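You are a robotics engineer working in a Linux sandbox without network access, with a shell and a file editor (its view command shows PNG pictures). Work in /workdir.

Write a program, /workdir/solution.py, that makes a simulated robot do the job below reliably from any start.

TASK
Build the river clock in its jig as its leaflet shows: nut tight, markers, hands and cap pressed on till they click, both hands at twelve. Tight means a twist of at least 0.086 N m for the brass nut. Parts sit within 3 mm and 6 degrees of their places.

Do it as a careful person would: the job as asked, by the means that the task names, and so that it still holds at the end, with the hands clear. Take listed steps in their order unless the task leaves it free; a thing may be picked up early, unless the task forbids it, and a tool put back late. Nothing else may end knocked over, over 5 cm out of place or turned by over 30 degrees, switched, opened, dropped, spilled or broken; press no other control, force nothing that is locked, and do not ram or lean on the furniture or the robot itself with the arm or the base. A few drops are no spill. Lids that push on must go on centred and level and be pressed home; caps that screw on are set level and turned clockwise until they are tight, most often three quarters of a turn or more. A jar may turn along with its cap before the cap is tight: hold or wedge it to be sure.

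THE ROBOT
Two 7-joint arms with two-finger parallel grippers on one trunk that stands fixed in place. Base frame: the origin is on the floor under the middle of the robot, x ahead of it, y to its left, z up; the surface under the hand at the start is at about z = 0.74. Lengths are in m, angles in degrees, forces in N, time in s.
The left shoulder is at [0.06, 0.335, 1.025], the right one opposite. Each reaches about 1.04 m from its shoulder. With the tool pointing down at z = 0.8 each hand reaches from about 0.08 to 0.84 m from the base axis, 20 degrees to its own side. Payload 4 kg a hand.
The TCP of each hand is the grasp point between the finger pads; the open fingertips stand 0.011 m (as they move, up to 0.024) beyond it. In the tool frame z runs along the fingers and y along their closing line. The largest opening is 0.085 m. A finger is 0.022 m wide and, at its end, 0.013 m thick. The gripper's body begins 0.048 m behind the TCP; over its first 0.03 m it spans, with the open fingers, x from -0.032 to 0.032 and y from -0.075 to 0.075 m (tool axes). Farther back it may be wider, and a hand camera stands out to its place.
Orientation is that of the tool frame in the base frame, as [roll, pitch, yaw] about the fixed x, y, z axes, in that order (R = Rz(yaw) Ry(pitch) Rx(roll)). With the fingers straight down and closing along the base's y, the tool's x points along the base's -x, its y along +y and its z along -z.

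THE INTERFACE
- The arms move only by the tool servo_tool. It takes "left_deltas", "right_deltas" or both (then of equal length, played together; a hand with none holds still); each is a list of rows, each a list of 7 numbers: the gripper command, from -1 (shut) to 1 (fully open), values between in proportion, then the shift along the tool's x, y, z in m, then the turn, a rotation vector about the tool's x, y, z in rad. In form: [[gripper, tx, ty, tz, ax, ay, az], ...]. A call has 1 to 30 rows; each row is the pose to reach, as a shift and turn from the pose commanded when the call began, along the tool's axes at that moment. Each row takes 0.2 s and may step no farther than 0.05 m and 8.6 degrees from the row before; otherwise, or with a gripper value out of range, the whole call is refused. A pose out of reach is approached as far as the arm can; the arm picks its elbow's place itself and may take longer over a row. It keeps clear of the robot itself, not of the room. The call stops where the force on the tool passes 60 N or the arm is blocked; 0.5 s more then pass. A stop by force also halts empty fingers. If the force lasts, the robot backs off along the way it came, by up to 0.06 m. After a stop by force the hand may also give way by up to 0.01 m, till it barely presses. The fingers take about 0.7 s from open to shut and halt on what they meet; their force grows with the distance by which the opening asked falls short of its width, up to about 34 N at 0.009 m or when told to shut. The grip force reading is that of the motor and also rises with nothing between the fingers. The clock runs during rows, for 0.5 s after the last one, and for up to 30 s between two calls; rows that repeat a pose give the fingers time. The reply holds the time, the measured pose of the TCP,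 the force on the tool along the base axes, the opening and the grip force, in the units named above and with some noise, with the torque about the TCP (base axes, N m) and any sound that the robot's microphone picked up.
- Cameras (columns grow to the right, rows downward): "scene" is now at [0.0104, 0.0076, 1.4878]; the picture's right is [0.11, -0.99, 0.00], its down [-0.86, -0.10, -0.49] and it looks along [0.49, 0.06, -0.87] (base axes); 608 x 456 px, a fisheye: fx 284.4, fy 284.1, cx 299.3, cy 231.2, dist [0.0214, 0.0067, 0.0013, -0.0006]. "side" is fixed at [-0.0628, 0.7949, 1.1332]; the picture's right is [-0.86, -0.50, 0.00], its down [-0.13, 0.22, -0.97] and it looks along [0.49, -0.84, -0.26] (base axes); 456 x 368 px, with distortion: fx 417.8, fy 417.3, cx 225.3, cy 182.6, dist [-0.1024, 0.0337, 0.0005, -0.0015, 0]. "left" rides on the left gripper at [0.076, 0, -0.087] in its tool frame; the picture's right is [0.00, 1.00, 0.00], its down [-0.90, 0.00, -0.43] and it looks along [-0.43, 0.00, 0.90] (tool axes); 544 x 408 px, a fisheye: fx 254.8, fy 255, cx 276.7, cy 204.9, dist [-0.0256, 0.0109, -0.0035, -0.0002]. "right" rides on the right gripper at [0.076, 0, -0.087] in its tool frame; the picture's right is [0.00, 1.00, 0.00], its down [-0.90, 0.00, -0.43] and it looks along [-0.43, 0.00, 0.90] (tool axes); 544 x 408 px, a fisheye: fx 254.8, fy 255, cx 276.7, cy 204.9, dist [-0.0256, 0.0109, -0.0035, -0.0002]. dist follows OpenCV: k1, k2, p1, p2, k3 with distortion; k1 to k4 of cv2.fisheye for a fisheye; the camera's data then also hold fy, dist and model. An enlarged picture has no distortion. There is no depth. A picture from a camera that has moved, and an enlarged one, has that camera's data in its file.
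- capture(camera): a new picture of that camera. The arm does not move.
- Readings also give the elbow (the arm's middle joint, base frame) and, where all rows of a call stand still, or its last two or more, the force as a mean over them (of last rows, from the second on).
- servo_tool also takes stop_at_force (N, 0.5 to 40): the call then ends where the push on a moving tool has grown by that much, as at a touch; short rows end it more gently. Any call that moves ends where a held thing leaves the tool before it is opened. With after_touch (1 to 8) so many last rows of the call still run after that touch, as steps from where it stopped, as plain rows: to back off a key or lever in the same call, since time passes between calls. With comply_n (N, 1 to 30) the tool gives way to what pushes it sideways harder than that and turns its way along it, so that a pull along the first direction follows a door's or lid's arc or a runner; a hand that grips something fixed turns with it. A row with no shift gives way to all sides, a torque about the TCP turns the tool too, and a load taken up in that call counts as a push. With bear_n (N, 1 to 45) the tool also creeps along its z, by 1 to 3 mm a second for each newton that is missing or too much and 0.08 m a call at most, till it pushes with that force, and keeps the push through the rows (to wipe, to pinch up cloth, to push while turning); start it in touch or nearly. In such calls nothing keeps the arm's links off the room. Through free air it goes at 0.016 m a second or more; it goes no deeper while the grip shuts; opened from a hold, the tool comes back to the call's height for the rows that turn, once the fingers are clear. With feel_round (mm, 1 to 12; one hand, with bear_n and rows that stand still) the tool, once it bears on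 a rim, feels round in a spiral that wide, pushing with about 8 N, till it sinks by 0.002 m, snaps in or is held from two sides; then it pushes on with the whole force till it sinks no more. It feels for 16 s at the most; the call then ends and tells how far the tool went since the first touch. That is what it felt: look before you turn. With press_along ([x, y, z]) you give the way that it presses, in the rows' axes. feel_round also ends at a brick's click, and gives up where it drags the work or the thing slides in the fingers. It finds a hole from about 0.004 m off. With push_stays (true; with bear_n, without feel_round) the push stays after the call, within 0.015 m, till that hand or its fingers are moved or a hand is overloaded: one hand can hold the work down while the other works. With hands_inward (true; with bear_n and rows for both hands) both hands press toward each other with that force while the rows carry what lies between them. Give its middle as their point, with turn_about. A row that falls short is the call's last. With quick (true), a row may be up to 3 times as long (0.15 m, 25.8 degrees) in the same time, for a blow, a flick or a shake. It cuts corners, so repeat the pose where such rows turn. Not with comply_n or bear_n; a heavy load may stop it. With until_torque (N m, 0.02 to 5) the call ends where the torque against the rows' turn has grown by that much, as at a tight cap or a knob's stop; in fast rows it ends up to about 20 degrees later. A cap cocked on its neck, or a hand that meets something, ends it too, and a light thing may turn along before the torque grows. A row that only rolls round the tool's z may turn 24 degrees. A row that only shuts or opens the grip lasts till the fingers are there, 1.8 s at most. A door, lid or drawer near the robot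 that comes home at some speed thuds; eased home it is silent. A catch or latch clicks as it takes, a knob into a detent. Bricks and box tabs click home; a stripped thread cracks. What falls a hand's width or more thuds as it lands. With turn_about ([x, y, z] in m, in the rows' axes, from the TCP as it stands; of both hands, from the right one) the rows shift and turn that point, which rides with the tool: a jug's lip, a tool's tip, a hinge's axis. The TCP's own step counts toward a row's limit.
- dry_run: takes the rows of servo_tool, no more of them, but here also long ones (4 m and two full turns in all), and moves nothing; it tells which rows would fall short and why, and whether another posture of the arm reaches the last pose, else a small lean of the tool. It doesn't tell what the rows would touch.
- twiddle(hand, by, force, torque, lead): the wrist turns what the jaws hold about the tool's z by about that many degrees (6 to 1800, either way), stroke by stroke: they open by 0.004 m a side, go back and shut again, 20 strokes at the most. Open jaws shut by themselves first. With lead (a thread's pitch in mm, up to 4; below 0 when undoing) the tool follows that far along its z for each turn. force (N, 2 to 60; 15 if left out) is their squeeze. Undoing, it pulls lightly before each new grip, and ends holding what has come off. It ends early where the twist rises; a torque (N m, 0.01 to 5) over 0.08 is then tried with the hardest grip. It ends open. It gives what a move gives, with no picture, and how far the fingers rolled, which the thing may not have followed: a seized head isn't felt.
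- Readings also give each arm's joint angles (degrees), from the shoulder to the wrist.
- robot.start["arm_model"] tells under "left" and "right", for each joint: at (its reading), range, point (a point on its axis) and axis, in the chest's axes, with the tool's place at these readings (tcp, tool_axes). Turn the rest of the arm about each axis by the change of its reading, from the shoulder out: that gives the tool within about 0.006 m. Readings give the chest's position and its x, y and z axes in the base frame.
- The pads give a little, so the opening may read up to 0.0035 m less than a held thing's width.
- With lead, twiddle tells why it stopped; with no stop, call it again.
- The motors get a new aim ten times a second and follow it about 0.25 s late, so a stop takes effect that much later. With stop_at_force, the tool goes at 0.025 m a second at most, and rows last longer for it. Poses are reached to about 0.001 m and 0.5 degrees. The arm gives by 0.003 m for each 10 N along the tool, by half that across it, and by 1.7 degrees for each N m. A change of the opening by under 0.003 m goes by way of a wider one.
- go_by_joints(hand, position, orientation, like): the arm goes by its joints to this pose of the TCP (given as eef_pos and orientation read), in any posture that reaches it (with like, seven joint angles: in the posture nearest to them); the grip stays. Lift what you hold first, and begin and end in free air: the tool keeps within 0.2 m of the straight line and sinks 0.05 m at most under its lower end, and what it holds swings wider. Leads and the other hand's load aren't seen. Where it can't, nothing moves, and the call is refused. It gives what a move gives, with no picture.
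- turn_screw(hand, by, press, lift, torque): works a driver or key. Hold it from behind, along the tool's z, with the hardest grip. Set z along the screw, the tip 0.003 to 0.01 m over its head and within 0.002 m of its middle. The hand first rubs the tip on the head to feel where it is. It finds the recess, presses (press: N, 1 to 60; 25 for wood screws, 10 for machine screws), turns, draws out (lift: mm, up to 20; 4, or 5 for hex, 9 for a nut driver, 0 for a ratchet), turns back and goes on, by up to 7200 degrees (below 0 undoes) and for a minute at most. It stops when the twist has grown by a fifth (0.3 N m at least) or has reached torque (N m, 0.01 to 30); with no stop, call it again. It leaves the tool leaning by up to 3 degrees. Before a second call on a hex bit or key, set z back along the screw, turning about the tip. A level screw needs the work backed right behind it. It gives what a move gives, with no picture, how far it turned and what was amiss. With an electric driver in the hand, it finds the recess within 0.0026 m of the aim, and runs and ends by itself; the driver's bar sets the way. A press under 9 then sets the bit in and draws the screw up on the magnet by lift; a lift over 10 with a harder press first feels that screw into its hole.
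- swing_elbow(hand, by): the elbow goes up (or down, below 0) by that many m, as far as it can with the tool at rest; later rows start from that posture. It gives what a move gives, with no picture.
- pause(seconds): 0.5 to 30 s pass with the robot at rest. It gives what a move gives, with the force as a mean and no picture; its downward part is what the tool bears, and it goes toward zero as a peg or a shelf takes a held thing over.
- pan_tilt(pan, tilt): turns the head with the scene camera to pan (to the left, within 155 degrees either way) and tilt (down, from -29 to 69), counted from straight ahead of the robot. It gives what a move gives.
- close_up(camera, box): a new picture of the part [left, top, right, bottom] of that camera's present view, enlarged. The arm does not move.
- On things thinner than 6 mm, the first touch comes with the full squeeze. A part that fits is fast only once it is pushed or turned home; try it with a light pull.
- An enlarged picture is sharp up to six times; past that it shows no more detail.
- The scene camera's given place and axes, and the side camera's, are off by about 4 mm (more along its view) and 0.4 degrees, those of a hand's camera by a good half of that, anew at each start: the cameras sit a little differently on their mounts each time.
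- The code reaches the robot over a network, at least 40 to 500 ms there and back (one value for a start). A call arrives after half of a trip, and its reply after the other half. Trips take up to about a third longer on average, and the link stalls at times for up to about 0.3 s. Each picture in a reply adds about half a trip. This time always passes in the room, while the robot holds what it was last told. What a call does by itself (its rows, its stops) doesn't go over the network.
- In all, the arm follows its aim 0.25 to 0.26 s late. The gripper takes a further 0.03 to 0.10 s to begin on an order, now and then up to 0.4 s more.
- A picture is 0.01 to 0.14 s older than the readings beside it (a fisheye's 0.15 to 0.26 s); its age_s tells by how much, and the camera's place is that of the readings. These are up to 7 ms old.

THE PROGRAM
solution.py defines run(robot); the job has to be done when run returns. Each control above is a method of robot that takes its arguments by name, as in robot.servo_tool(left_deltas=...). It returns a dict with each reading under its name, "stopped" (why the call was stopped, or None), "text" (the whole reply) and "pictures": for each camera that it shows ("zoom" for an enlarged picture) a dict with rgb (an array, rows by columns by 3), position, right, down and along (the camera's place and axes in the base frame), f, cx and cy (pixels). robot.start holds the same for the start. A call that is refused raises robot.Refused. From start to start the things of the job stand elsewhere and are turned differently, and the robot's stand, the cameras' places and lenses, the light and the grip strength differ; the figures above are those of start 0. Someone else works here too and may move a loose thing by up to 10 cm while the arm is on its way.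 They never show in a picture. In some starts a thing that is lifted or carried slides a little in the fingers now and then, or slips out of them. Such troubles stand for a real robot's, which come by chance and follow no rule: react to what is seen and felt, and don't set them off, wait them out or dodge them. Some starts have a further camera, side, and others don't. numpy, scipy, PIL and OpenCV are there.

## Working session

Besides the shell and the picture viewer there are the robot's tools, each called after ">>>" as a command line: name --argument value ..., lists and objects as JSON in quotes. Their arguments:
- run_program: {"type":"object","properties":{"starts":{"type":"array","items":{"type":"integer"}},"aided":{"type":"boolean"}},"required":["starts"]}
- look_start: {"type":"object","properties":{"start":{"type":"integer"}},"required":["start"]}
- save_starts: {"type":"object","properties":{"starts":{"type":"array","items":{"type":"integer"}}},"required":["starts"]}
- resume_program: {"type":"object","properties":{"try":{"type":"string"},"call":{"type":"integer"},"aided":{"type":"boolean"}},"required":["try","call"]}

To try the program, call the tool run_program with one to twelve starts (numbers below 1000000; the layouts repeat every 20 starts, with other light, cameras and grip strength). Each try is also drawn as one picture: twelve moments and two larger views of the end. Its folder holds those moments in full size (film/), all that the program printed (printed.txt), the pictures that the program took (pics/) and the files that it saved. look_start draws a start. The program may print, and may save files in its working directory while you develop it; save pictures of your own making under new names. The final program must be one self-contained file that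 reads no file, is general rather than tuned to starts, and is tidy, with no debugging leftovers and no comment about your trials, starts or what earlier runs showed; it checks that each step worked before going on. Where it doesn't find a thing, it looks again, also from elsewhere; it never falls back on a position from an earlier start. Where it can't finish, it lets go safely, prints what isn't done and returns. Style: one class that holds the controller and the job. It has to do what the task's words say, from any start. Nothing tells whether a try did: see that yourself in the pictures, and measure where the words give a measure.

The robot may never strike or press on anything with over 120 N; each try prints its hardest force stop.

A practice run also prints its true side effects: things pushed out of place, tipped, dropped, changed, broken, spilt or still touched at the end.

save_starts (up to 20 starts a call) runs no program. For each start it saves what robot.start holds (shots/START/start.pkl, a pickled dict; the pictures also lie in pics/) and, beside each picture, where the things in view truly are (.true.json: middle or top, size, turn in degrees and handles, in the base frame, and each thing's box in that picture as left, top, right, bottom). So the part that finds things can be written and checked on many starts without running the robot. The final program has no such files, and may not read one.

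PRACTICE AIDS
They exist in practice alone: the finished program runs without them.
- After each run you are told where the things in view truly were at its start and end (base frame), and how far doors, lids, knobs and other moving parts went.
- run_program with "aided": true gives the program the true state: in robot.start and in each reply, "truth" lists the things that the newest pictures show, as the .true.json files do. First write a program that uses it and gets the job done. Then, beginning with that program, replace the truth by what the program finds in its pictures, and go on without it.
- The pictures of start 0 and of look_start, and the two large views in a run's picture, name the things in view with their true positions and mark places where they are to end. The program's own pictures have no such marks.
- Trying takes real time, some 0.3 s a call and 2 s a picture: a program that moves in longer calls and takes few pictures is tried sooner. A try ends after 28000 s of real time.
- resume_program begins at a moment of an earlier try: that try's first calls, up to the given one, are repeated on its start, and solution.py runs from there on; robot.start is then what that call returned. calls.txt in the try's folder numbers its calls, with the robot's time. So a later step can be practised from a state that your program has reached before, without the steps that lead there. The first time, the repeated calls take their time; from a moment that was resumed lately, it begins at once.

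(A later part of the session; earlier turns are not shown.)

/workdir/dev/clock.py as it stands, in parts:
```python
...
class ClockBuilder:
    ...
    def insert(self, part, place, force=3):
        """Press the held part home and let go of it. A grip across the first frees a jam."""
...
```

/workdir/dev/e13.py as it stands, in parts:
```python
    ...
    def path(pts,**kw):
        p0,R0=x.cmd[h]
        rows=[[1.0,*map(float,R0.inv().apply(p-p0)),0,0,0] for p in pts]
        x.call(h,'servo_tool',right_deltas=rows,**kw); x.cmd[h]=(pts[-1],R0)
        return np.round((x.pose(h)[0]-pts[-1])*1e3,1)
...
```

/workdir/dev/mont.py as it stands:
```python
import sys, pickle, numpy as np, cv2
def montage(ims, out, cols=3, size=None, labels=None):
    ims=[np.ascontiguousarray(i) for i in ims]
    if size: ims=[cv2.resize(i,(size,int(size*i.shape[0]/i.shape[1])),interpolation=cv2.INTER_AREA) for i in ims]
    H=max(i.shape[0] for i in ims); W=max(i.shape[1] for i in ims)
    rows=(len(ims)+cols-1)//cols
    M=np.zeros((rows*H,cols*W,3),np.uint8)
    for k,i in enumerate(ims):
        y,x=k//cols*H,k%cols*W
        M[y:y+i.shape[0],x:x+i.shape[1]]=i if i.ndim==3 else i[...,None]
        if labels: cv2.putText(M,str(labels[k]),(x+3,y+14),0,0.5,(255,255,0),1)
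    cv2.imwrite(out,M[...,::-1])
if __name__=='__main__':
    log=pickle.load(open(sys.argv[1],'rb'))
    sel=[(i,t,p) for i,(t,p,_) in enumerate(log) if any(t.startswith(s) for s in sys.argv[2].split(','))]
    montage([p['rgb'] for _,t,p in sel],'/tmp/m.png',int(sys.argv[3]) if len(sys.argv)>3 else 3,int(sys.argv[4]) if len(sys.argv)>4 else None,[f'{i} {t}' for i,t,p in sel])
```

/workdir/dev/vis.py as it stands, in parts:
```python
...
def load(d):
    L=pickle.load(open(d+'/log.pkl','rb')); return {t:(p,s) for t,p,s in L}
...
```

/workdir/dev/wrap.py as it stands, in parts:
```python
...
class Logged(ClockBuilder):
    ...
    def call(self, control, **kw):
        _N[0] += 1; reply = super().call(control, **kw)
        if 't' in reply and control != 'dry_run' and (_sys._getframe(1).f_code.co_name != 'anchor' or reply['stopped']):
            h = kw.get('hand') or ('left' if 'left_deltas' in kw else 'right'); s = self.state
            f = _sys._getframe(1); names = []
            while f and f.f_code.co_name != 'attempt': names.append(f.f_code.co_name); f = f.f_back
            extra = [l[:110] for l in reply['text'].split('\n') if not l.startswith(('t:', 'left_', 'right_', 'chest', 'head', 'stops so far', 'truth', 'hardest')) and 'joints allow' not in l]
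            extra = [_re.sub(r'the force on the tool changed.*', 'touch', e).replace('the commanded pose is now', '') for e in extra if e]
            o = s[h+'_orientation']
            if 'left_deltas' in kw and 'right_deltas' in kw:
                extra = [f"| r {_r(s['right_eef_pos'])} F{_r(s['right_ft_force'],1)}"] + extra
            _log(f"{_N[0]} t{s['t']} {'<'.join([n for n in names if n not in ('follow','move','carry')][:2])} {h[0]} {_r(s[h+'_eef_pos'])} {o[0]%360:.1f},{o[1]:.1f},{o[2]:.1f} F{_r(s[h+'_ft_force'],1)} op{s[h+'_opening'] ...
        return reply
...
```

>>> run_program --starts '[10,11,12,13,14,15,16,17]' --aided true

```text
start 10: the program ran to its end; ended at 78 s after 38 calls; force stops 0; side effects: none; picture: runs/046_start10/film.png
truly, at the start (base frame, m): clock movement middle [0.375, 0.248, 0.772], turned -102.0 degrees; river dial middle [0.556, 0.268, 0.799], turned -55.0 degrees; rubber washer middle [0.681, -0.099, 0.757], turned -90.0 degrees; steel washer middle [0.617, -0.099, 0.757], turned -90.0 degrees; brass hour marker middle [0.401, -0.085, 0.755], turned -96.0 degrees; maple hour marker middle [0.397, -0.122, 0.755], turned -96.0 degrees; maple hour marker middle [0.393, -0.16, 0.755], turned -96.0 degrees; brass hour marker middle [0.389, -0.198, 0.755], turned -96.0 degrees; maple hour marker middle [0.385, -0.236, 0.755], turned -96.0 degrees; maple hour marker middle [0.381, -0.274, 0.755], turned -96.0 degrees; brass hour marker middle [0.442, -0.089, 0.755], turned -96.0 degrees; maple hour marker middle [0.438, -0.127, 0.755], turned -96.0 degrees; maple hour marker middle [0.434, -0.165, 0.755], turned -96.0 degrees; brass hour marker middle [0.431, -0.202, 0.755], turned -96.0 degrees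; maple hour marker middle [0.427, -0.24, 0.755], turned -96.0 degrees; maple hour marker middle [0.423, -0.278, 0.755], turned -96.0 degrees
truly, at the end (base frame, m): clock movement middle [0.465, 0.07, 0.821], turned -90.0 degrees; river dial middle [0.556, 0.268, 0.799], turned -55.0 degrees; rubber washer middle [0.681, -0.099, 0.757], turned -90.0 degrees; steel washer middle [0.617, -0.099, 0.757], turned -90.0 degrees; brass hour marker middle [0.401, -0.085, 0.755], turned -96.0 degrees; maple hour marker middle [0.397, -0.122, 0.755], turned -96.0 degrees; maple hour marker middle [0.393, -0.16, 0.755], turned -96.0 degrees; brass hour marker middle [0.389, -0.198, 0.755], turned -96.0 degrees; maple hour marker middle [0.385, -0.236, 0.755], turned -96.0 degrees; maple hour marker middle [0.381, -0.274, 0.755], turned -96.0 degrees; brass hour marker middle [0.442, -0.089, 0.755], turned -96.0 degrees; maple hour marker middle [0.438, -0.127, 0.755], turned -96.0 degrees; maple hour marker middle [0.434, -0.165, 0.755], turned -96.0 degrees; brass hour marker middle [0.431, -0.202, 0.755], turned -96.0 degrees; maple hour marker middle [0.427, -0.24, 0.755], turned -96.0 degrees; maple hour marker middle [0.423, -0.278, 0.755], turned -96.0 degrees
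movement: forced drop
movement: the left arm: out of reach
movement: the left arm: out of reach
movement: the left arm: out of reach
movement: the left arm: out of reach
movement: the left arm: out of reach
Not done: movement, movement check, dial, dial check, hour hand, minute hand, cap, hand check
t 78.0 calls 38

start 11: the program ran to its end; ended at 637 s after 328 calls; force stops 0; side effects: none; picture: runs/046_start11/film.png
truly, at the start (base frame, m): clock movement middle [0.357, 0.216, 0.772], turned -95.0 degrees; river dial middle [0.495, 0.409, 0.799], turned -56.0 degrees; rubber washer middle [0.592, -0.105, 0.757], turned -90.0 degrees; steel washer middle [0.528, -0.105, 0.757], turned -90.0 degrees; brass hour marker middle [0.348, -0.141, 0.755], turned -69.0 degrees; maple hour marker middle [0.362, -0.176, 0.755], turned -69.0 degrees; maple hour marker middle [0.375, -0.212, 0.755], turned -69.0 degrees; brass hour marker middle [0.389, -0.247, 0.755], turned -69.0 degrees; maple hour marker middle [0.403, -0.283, 0.755], turned -69.0 degrees; maple hour marker middle [0.416, -0.318, 0.755], turned -69.0 degrees; brass hour marker middle [0.388, -0.126, 0.755], turned -69.0 degrees; maple hour marker middle [0.401, -0.161, 0.755], turned -69.0 degrees; maple hour marker middle [0.415, -0.197, 0.755], turned -69.0 degrees; brass hour marker middle [0.428, -0.232, 0.755], turned -69.0 degrees; maple hour marker middle [0.442, -0.268, 0.755], turned -69.0 degrees; maple hour marker middle [0.455, -0.303, 0.755], turned -69.0 degrees
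truly, at the end (base frame, m): clock movement middle [0.466, 0.071, 0.821], turned -180.0 degrees; river dial middle [0.472, 0.07, 0.817], turned -90.0 degrees; rubber washer middle [0.465, 0.071, 0.806], turned -178.0 degrees; steel washer middle [0.546, -0.058, 0.741], turned -163.0 degrees; brass hour marker middle [0.348, -0.141, 0.755], turned -69.0 degrees; maple hour marker middle [0.362, -0.176, 0.755], turned -69.0 degrees; maple hour marker middle [0.375, -0.212, 0.755], turned -69.0 degrees; brass hour marker middle [0.389, -0.247, 0.755], turned -69.0 degrees; maple hour marker middle [0.403, -0.283, 0.755], turned -69.0 degrees; maple hour marker middle [0.416, -0.318, 0.755], turned -69.0 degrees; brass hour marker middle [0.388, -0.126, 0.755], turned -69.0 degrees; maple hour marker middle [0.401, -0.161, 0.755], turned -69.0 degrees; maple hour marker middle [0.415, -0.197, 0.755], turned -69.0 degrees; brass hour marker middle [0.428, -0.232, 0.755], turned -69.0 degrees; maple hour marker middle [0.442, -0.268, 0.755], turned -69.0 degrees; maple hour marker middle [0.455, -0.303, 0.755], turned -69.0 degrees
movement: forced drop
rubber washer: forced drop
steel washer: forced drop
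steel washer: the right arm: stopped in row 1 (right hand): the held thing left the tool; the commanded pose is now the measured one
steel washer: it slipped out of the fingers
steel washer: the fingers missed it
steel washer: the fingers met something on their way down
steel washer: the fingers missed it
SKIPPED steel washer
nut: forced drop
Traceback (most recent call last):
  File "solution.py", line 1877, in run
    try: b.build()
         ~~~~~~~^^
  File "solution.py", line 1745, in build
    while steps and self.attempt(*steps[0]):
                    ~~~~~~~~~~~~^^^^^^^^^^^
  File "solution.py", line 1862, in attempt
    ok = super().attempt(name, traced)
  File "solution.py", line 1732, in attempt
    step()
    ~~~~^^
  File "solution.py", line 1858, in traced
    try: step()
         ~~~~^^
  File "solution.py", line 1616, in set_nut
    reply = self.call("twiddle", hand="right", by=360, force=15, torque=NUT_TORQUE,
  File "solution.py", line 1891, in _c
    if control == 'twiddle': raise KeyError('enough')
                             ^^^^^^^^^^^^^^^^^^^^^^^^
KeyError: 'enough'

t 636.9 calls 328

start 12: the program ran to its end; ended at 85 s after 35 calls; force stops 0; side effects: none; picture: runs/046_start12/film.png
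truly, at the start (base frame, m): clock movement middle [0.372, 0.211, 0.772], turned -83.0 degrees; river dial middle [0.563, 0.255, 0.799], turned -96.0 degrees; rubber washer middle [0.576, -0.135, 0.757], turned -89.0 degrees; steel washer middle [0.512, -0.137, 0.757], turned -89.0 degrees; brass hour marker middle [0.355, -0.109, 0.755], turned -95.0 degrees; maple hour marker middle [0.352, -0.146, 0.755], turned -95.0 degrees; maple hour marker middle [0.349, -0.184, 0.755], turned -95.0 degrees; brass hour marker middle [0.346, -0.222, 0.755], turned -95.0 degrees; maple hour marker middle [0.343, -0.26, 0.755], turned -95.0 degrees; maple hour marker middle [0.34, -0.298, 0.755], turned -95.0 degrees; brass hour marker middle [0.397, -0.112, 0.755], turned -95.0 degrees; maple hour marker middle [0.394, -0.15, 0.755], turned -95.0 degrees; maple hour marker middle [0.391, -0.188, 0.755], turned -95.0 degrees; brass hour marker middle [0.388, -0.226, 0.755], turned -95.0 degrees; maple hour marker middle [0.385, -0.264, 0.755], turned -95.0 degrees; maple hour marker middle [0.382, -0.301, 0.755], turned -95.0 degrees
truly, at the end (base frame, m): clock movement middle [0.422, 0.207, 0.756], turned 122.0 degrees; river dial middle [0.563, 0.255, 0.799], turned -96.0 degrees; rubber washer middle [0.576, -0.135, 0.757], turned -89.0 degrees; steel washer middle [0.512, -0.137, 0.757], turned -89.0 degrees; brass hour marker middle [0.355, -0.109, 0.755], turned -95.0 degrees; maple hour marker middle [0.352, -0.146, 0.755], turned -95.0 degrees; maple hour marker middle [0.349, -0.184, 0.755], turned -95.0 degrees; brass hour marker middle [0.346, -0.222, 0.755], turned -95.0 degrees; maple hour marker middle [0.343, -0.26, 0.755], turned -95.0 degrees; maple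 hour marker middle [0.34, -0.298, 0.755], turned -95.0 degrees; brass hour marker middle [0.397, -0.112, 0.755], turned -95.0 degrees; maple hour marker middle [0.394, -0.15, 0.755], turned -95.0 degrees; maple hour marker middle [0.391, -0.188, 0.755], turned -95.0 degrees; brass hour marker middle [0.388, -0.226, 0.755], turned -95.0 degrees; maple hour marker middle [0.385, -0.264, 0.755], turned -95.0 degrees; maple hour marker middle [0.382, -0.301, 0.755], turned -95.0 degrees
movement: forced drop
movement: the left arm: out of reach
movement: the left arm: out of reach
movement: the left arm: out of reach
movement: the left arm: out of reach
movement: the left arm: out of reach
Not done: movement, movement check, dial, dial check, hour hand, minute hand, cap, hand check
t 85.0 calls 35

start 13: the program ran to its end; ended at 654 s after 361 calls; force stops 0; side effects: none; picture: runs/046_start13/film.png
truly, at the start (base frame, m): clock movement middle [0.378, 0.235, 0.772], turned -112.0 degrees; river dial middle [0.557, 0.276, 0.799], turned -65.0 degrees; rubber washer middle [0.592, -0.092, 0.757], turned -82.0 degrees; steel washer middle [0.528, -0.1, 0.757], turned -82.0 degrees; brass hour marker middle [0.406, -0.098, 0.755], turned -97.0 degrees; maple hour marker middle [0.402, -0.135, 0.755], turned -97.0 degrees; maple hour marker middle [0.397, -0.173, 0.755], turned -97.0 degrees; brass hour marker middle [0.392, -0.211, 0.755], turned -97.0 degrees; maple hour marker middle [0.387, -0.249, 0.755], turned -97.0 degrees; maple hour marker middle [0.383, -0.286, 0.755], turned -97.0 degrees; brass hour marker middle [0.448, -0.103, 0.755], turned -97.0 degrees; maple hour marker middle [0.443, -0.141, 0.755], turned -97.0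 degrees; maple hour marker middle [0.438, -0.178, 0.755], turned -97.0 degrees; brass hour marker middle [0.434, -0.216, 0.755], turned -97.0 degrees; maple hour marker middle [0.429, -0.254, 0.755], turned -97.0 degrees; maple hour marker middle [0.424, -0.291, 0.755], turned -97.0 degrees
truly, at the end (base frame, m): clock movement middle [0.465, 0.07, 0.821], turned -90.0 degrees; river dial middle [0.47, 0.07, 0.817], turned -89.0 degrees; rubber washer middle [0.464, 0.07, 0.806], turned -105.0 degrees; steel washer middle [0.465, 0.07, 0.827], turned -70.0 degrees; brass hour marker middle [0.406, -0.098, 0.755], turned -97.0 degrees; maple hour marker middle [0.402, -0.135, 0.755], turned -97.0 degrees; maple hour marker middle [0.397, -0.173, 0.755], turned -97.0 degrees; brass hour marker middle [0.392, -0.211, 0.755], turned -97.0 degrees; maple hour marker middle [0.387, -0.249, 0.755], turned -97.0 degrees; maple hour marker middle [0.383, -0.286, 0.755], turned -97.0 degrees; brass hour marker middle [0.448, -0.103, 0.755], turned -97.0 degrees; maple hour marker middle [0.443, -0.141, 0.755], turned -97.0 degrees; maple hour marker middle [0.438, -0.178, 0.755], turned -97.0 degrees; brass hour marker middle [0.434, -0.216, 0.755], turned -97.0 degrees; maple hour marker middle [0.429, -0.254, 0.755], turned -97.0 degrees; maple hour marker middle [0.424, -0.291, 0.755], turned -97.0 degrees
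movement: forced drop
movement: it has to be gripped anew on the bench
rubber washer: forced drop
steel washer: forced drop
steel washer: the fingers missed it
steel washer: forced drop
steel washer: it doesn't sit on the shaft
nut: forced drop
Traceback (most recent call last):
  File "solution.py", line 1877, in run
    try: b.build()
         ~~~~~~~^^
  File "solution.py", line 1745, in build
    while steps and self.attempt(*steps[0]):
                    ~~~~~~~~~~~~^^^^^^^^^^^
  File "solution.py", line 1862, in attempt
    ok = super().attempt(name, traced)
  File "solution.py", line 1732, in attempt
    step()
    ~~~~^^
  File "solution.py", line 1858, in traced
    try: step()
         ~~~~^^
  File "solution.py", line 1616, in set_nut
    reply = self.call("twiddle", hand="right", by=360, force=15, torque=NUT_TORQUE,
  File "solution.py", line 1891, in _c
    if control == 'twiddle': raise KeyError('enough')
                             ^^^^^^^^^^^^^^^^^^^^^^^^
KeyError: 'enough'

t 653.5 calls 361

start 14: the program ran to its end; ended at 78 s after 35 calls; force stops 0; side effects: none; picture: runs/046_start14/film.png
truly, at the start (base frame, m): clock movement middle [0.4, 0.274, 0.772], turned -72.0 degrees; river dial middle [0.581, 0.38, 0.799], turned -113.0 degrees; rubber washer middle [0.623, -0.152, 0.757], turned -100.0 degrees; steel washer middle [0.56, -0.141, 0.757], turned -100.0 degrees; brass hour marker middle [0.368, -0.153, 0.755], turned -79.0 degrees; maple hour marker middle [0.376, -0.191, 0.755], turned -79.0 degrees; maple hour marker middle [0.383, -0.228, 0.755], turned -79.0 degrees; brass hour marker middle [0.391, -0.265, 0.755], turned -79.0 degrees; maple hour marker middle [0.398, -0.303, 0.755], turned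 -79.0 degrees; maple hour marker middle [0.405, -0.34, 0.755], turned -79.0 degrees; brass hour marker middle [0.41, -0.145, 0.755], turned -79.0 degrees; maple hour marker middle [0.417, -0.183, 0.755], turned -79.0 degrees; maple hour marker middle [0.424, -0.22, 0.755], turned -79.0 degrees; brass hour marker middle [0.432, -0.257, 0.755], turned -79.0 degrees; maple hour marker middle [0.439, -0.294, 0.755], turned -79.0 degrees; maple hour marker middle [0.447, -0.332, 0.755], turned -79.0 degrees
truly, at the end (base frame, m): clock movement middle [0.429, 0.225, 0.772], turned -121.0 degrees; river dial middle [0.581, 0.38, 0.799], turned -113.0 degrees; rubber washer middle [0.623, -0.152, 0.757], turned -100.0 degrees; steel washer middle [0.56, -0.141, 0.757], turned -100.0 degrees; brass hour marker middle [0.368, -0.153, 0.755], turned -79.0 degrees; maple hour marker middle [0.376, -0.191, 0.755], turned -79.0 degrees; maple hour marker middle [0.383, -0.228, 0.755], turned -79.0 degrees; brass hour marker middle [0.391, -0.265, 0.755], turned -79.0 degrees; maple hour marker middle [0.398, -0.303, 0.755], turned -79.0 degrees; maple hour marker middle [0.405, -0.34, 0.755], turned -79.0 degrees; brass hour marker middle [0.41, -0.145, 0.755], turned -79.0 degrees; maple hour marker middle [0.417, -0.183, 0.755], turned -79.0 degrees; maple hour marker middle [0.424, -0.22, 0.755], turned -79.0 degrees; brass hour marker middle [0.432, -0.257, 0.755], turned -79.0 degrees; maple hour marker middle [0.439, -0.294, 0.755], turned -79.0 degrees; maple hour marker middle [0.447, -0.332, 0.755], turned -79.0 degrees
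movement: forced drop
movement: the left arm: out of reach
movement: the left arm: out of reach
movement: the left arm: out of reach
movement: the left arm: out of reach
movement: the left arm: out of reach
Not done: movement, movement check, dial, dial check, hour hand, minute hand, cap, hand check
t 78.0 calls 35

start 15: the program ran to its end; ended at 555 s after 322 calls; force stops 0; side effects: none; picture: runs/046_start15/film.png
truly, at the start (base frame, m): clock movement middle [0.385, 0.257, 0.772], turned -57.0 degrees; river dial middle [0.547, 0.289, 0.799], turned -98.0 degrees; rubber washer middle [0.609, -0.132, 0.757], turned -91.0 degrees; steel washer middle [0.545, -0.131, 0.757], turned -91.0 degrees; brass hour marker middle [0.371, -0.111, 0.755], turned -80.0 degrees; maple hour marker middle [0.377, -0.148, 0.755], turned -80.0 degrees; maple hour marker middle [0.384, -0.186, 0.755], turned -80.0 degrees; brass hour marker middle [0.39, -0.223, 0.755], turned -80.0 degrees; maple hour marker middle [0.396, -0.261, 0.755], turned -80.0 degrees; maple hour marker middle [0.403, -0.298, 0.755], turned -80.0 degrees; brass hour marker middle [0.412, -0.104, 0.755], turned -80.0 degrees; maple hour marker middle [0.419, -0.141, 0.755], turned -80.0 degrees; maple hour marker middle [0.425, -0.179, 0.755], turned -80.0 degrees; brass hour marker middle [0.431, -0.216, 0.755], turned -80.0 degrees; maple hour marker middle [0.438, -0.253, 0.755], turned -80.0 degrees; maple hour marker middle [0.444, -0.291, 0.755], turned -80.0 degrees
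truly, at the end (base frame, m): clock movement middle [0.464, 0.071, 0.821], turned -90.0 degrees; river dial middle [0.47, 0.07, 0.817], turned -90.0 degrees; rubber washer middle [0.464, 0.071, 0.806], turned -108.0 degrees; steel washer middle [0.465, 0.071, 0.827], turned -115.0 degrees; brass hour marker middle [0.371, -0.111, 0.755], turned -80.0 degrees; maple hour marker middle [0.377, -0.148, 0.755], turned -80.0 degrees; maple hour marker middle [0.384, -0.186, 0.755], turned -80.0 degrees; brass hour marker middle [0.39, -0.223, 0.755], turned -80.0 degrees; maple hour marker middle [0.396, -0.261, 0.755], turned -80.0 degrees; maple hour marker middle [0.403, -0.298, 0.755], turned -80.0 degrees; brass hour marker middle [0.412, -0.104, 0.755], turned -80.0 degrees; maple hour marker middle [0.419, -0.141, 0.755], turned -80.0 degrees; maple hour marker middle [0.425, -0.179, 0.755], turned -80.0 degrees; brass hour marker middle [0.431, -0.216, 0.755], turned -80.0 degrees; maple hour marker middle [0.438, -0.253, 0.755], turned -80.0 degrees; maple hour marker middle [0.444, -0.291, 0.755], turned -80.0 degrees
movement: forced drop
movement: it has to be gripped anew on the bench
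rubber washer: forced drop
steel washer: forced drop
steel washer: the right arm: stopped in row 3 (right hand): the held thing left the tool; the commanded pose is now the measured one
steel washer: forced drop
steel washer: the right arm: stopped in row 4 (right hand): the held thing left the tool; the commanded pose is now the measured one
steel washer: it slipped out of the fingers
nut: forced drop
Traceback (most recent call last):
  File "solution.py", line 1877, in run
    try: b.build()
         ~~~~~~~^^
  File "solution.py", line 1745, in build
    while steps and self.attempt(*steps[0]):
                    ~~~~~~~~~~~~^^^^^^^^^^^
  File "solution.py", line 1862, in attempt
    ok = super().attempt(name, traced)
  File "solution.py", line 1732, in attempt
    step()
    ~~~~^^
  File "solution.py", line 1858, in traced
    try: step()
         ~~~~^^
  File "solution.py", line 1616, in set_nut
    reply = self.call("twiddle", hand="right", by=360, force=15, torque=NUT_TORQUE,
  File "solution.py", line 1891, in _c
    if control == 'twiddle': raise KeyError('enough')
                             ^^^^^^^^^^^^^^^^^^^^^^^^
KeyError: 'enough'

t 554.9 calls 322

start 16: the program ran to its end; ended at 778 s after 366 calls; force stops 0; side effects: none; picture: runs/046_start16/film.png
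truly, at the start (base frame, m): clock movement middle [0.387, 0.275, 0.772], turned -66.0 degrees; river dial middle [0.551, 0.352, 0.799], turned -69.0 degrees; rubber washer middle [0.589, -0.083, 0.757], turned -85.0 degrees; steel washer middle [0.525, -0.089, 0.757], turned -85.0 degrees; brass hour marker middle [0.402, -0.118, 0.755], turned -103.0 degrees; maple hour marker middle [0.393, -0.155, 0.755], turned -103.0 degrees; maple hour marker middle [0.384, -0.192, 0.755], turned -103.0 degrees; brass hour marker middle [0.375, -0.229, 0.755], turned -103.0 degrees; maple hour marker middle [0.367, -0.266, 0.755], turned -103.0 degrees; maple hour marker middle [0.358, -0.303, 0.755], turned -103.0 degrees; brass hour marker middle [0.443, -0.128, 0.755], turned -103.0 degrees; maple hour marker middle [0.434, -0.165, 0.755], turned -103.0 degrees; maple hour marker middle [0.425, -0.202, 0.755], turned -103.0 degrees; brass hour marker middle [0.416, -0.239, 0.755], turned -103.0 degrees; maple hour marker middle [0.407, -0.276, 0.755], turned -103.0 degrees; maple hour marker middle [0.399, -0.313, 0.755], turned -103.0 degrees
truly, at the end (base frame, m): clock movement middle [0.466, 0.07, 0.821], turned -90.0 degrees; river dial middle [0.472, 0.07, 0.817], turned -88.0 degrees; rubber washer middle [0.589, -0.083, 0.757], turned -85.0 degrees; steel washer middle [0.525, -0.089, 0.757], turned -85.0 degrees; brass hour marker middle [0.402, -0.119, 0.755], turned -103.0 degrees; maple hour marker middle [0.393, -0.156, 0.755], turned -103.0 degrees; maple hour marker middle [0.383, -0.193, 0.755], turned -104.0 degrees; brass hour marker middle [0.374, -0.23, 0.755], turned -104.0 degrees; maple hour marker middle [0.366, -0.266, 0.755], turned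 -103.0 degrees; maple hour marker middle [0.358, -0.303, 0.755], turned -103.0 degrees; brass hour marker middle [0.443, -0.128, 0.755], turned -103.0 degrees; maple hour marker middle [0.434, -0.165, 0.755], turned -103.0 degrees; maple hour marker middle [0.425, -0.202, 0.755], turned -103.0 degrees; brass hour marker middle [0.416, -0.239, 0.755], turned -103.0 degrees; maple hour marker middle [0.407, -0.276, 0.755], turned -103.0 degrees; maple hour marker middle [0.398, -0.313, 0.755], turned -103.0 degrees
movement: forced drop
hour hand: forced drop
minute hand: forced drop
minute hand: the fingers met something on their way down
minute hand: the fingers met something on their way down
minute hand: the fingers met something on their way down
minute hand: the fingers met something on their way down
minute hand: the fingers met something on their way down
SKIPPED minute hand
cap: forced drop
cap: the fingers missed it
cap: the fingers missed it
cap: the fingers missed it
cap: the fingers missed it
cap: the fingers met something on their way down
SKIPPED cap
hand check: it doesn't sit on the shaft
hand check: it doesn't sit on the shaft
hand check: it doesn't sit on the shaft
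hand check: it doesn't sit on the shaft
hand check: it doesn't sit on the shaft
hand check: it doesn't sit on the shaft
Not done: hand check
t 777.5 calls 366

start 17: the program ran to its end; ended at 1509 s after 789 calls; force stops 0; side effects: none; picture: runs/046_start17/film.png
truly, at the start (base frame, m): clock movement middle [0.405, 0.287, 0.772], turned -104.0 degrees; river dial middle [0.596, 0.347, 0.799], turned -96.0 degrees; rubber washer middle [0.622, -0.071, 0.757], turned -95.0 degrees; steel washer middle [0.558, -0.065, 0.757], turned -95.0 degrees; brass hour marker middle [0.411, -0.068, 0.755], turned -97.0 degrees; maple hour marker middle [0.406, -0.105, 0.755], turned -97.0 degrees; maple hour marker middle [0.401, -0.143, 0.755], turned -97.0 degrees; brass hour marker middle [0.396, -0.181, 0.755], turned -97.0 degrees; maple hour marker middle [0.391, -0.218, 0.755], turned -97.0 degrees; maple hour marker middle [0.387, -0.256, 0.755], turned -97.0 degrees; brass hour marker middle [0.453, -0.073, 0.755], turned -97.0 degrees; maple hour marker middle [0.448, -0.111, 0.755], turned -97.0 degrees; maple hour marker middle [0.443, -0.148, 0.755], turned -97.0 degrees; brass hour marker middle [0.438, -0.186, 0.755], turned -97.0 degrees; maple hour marker middle [0.433, -0.224, 0.755], turned -97.0 degrees; maple hour marker middle [0.428, -0.261, 0.755], turned -97.0 degrees
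truly, at the end (base frame, m): clock movement middle [0.466, 0.07, 0.821], turned -90.0 degrees; river dial middle [0.471, 0.069, 0.817], turned -90.0 degrees; rubber washer middle [0.405, 0.285, 0.741], turned -83.0 degrees; steel washer middle [0.466, 0.069, 0.827], turned -103.0 degrees; brass hour marker middle [0.411, -0.068, 0.755], turned -97.0 degrees; maple hour marker middle [0.406, -0.105, 0.755], turned -97.0 degrees; maple hour marker middle [0.401, -0.143, 0.755], turned -97.0 degrees; brass hour marker middle [0.396, -0.181, 0.755], turned -97.0 degrees; maple hour marker middle [0.391, -0.218, 0.755], turned -97.0 degrees; maple hour marker middle [0.387, -0.256, 0.755], turned -97.0 degrees; brass hour marker middle [0.453, -0.073, 0.755], turned -97.0 degrees; maple hour marker middle [0.448, -0.111, 0.755], turned -97.0 degrees; maple hour marker middle [0.443, -0.148, 0.755], turned -97.0 degrees; brass hour marker middle [0.438, -0.186, 0.755], turned -97.0 degrees; maple hour marker middle [0.433, -0.224, 0.755], turned -97.0 degrees; maple hour marker middle [0.428, -0.261, 0.755], turned -97.0 degrees
movement: forced drop
rubber washer: forced drop
rubber washer: it won't stand up
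rubber washer: it won't stand up
rubber washer: it won't stand up
rubber washer: it won't stand up
rubber washer: it won't stand up
SKIPPED rubber washer
steel washer: forced drop
nut: forced drop
nut: the fingers met something on their way down
Traceback (most recent call last):
  File "solution.py", line 1877, in run
    try: b.build()
         ~~~~~~~^^
  File "solution.py", line 1745, in build
    while steps and self.attempt(*steps[0]):
                    ~~~~~~~~~~~~^^^^^^^^^^^
  File "solution.py", line 1862, in attempt
    ok = super().attempt(name, traced)
  File "solution.py", line 1732, in attempt
    step()
    ~~~~^^
  File "solution.py", line 1858, in traced
    try: step()
         ~~~~^^
  File "solution.py", line 1616, in set_nut
    reply = self.call("twiddle", hand="right", by=360, force=15, torque=NUT_TORQUE,
  File "solution.py", line 1891, in _c
    if control == 'twiddle': raise KeyError('enough')
                             ^^^^^^^^^^^^^^^^^^^^^^^^
KeyError: 'enough'

t 1508.7 calls 789
```

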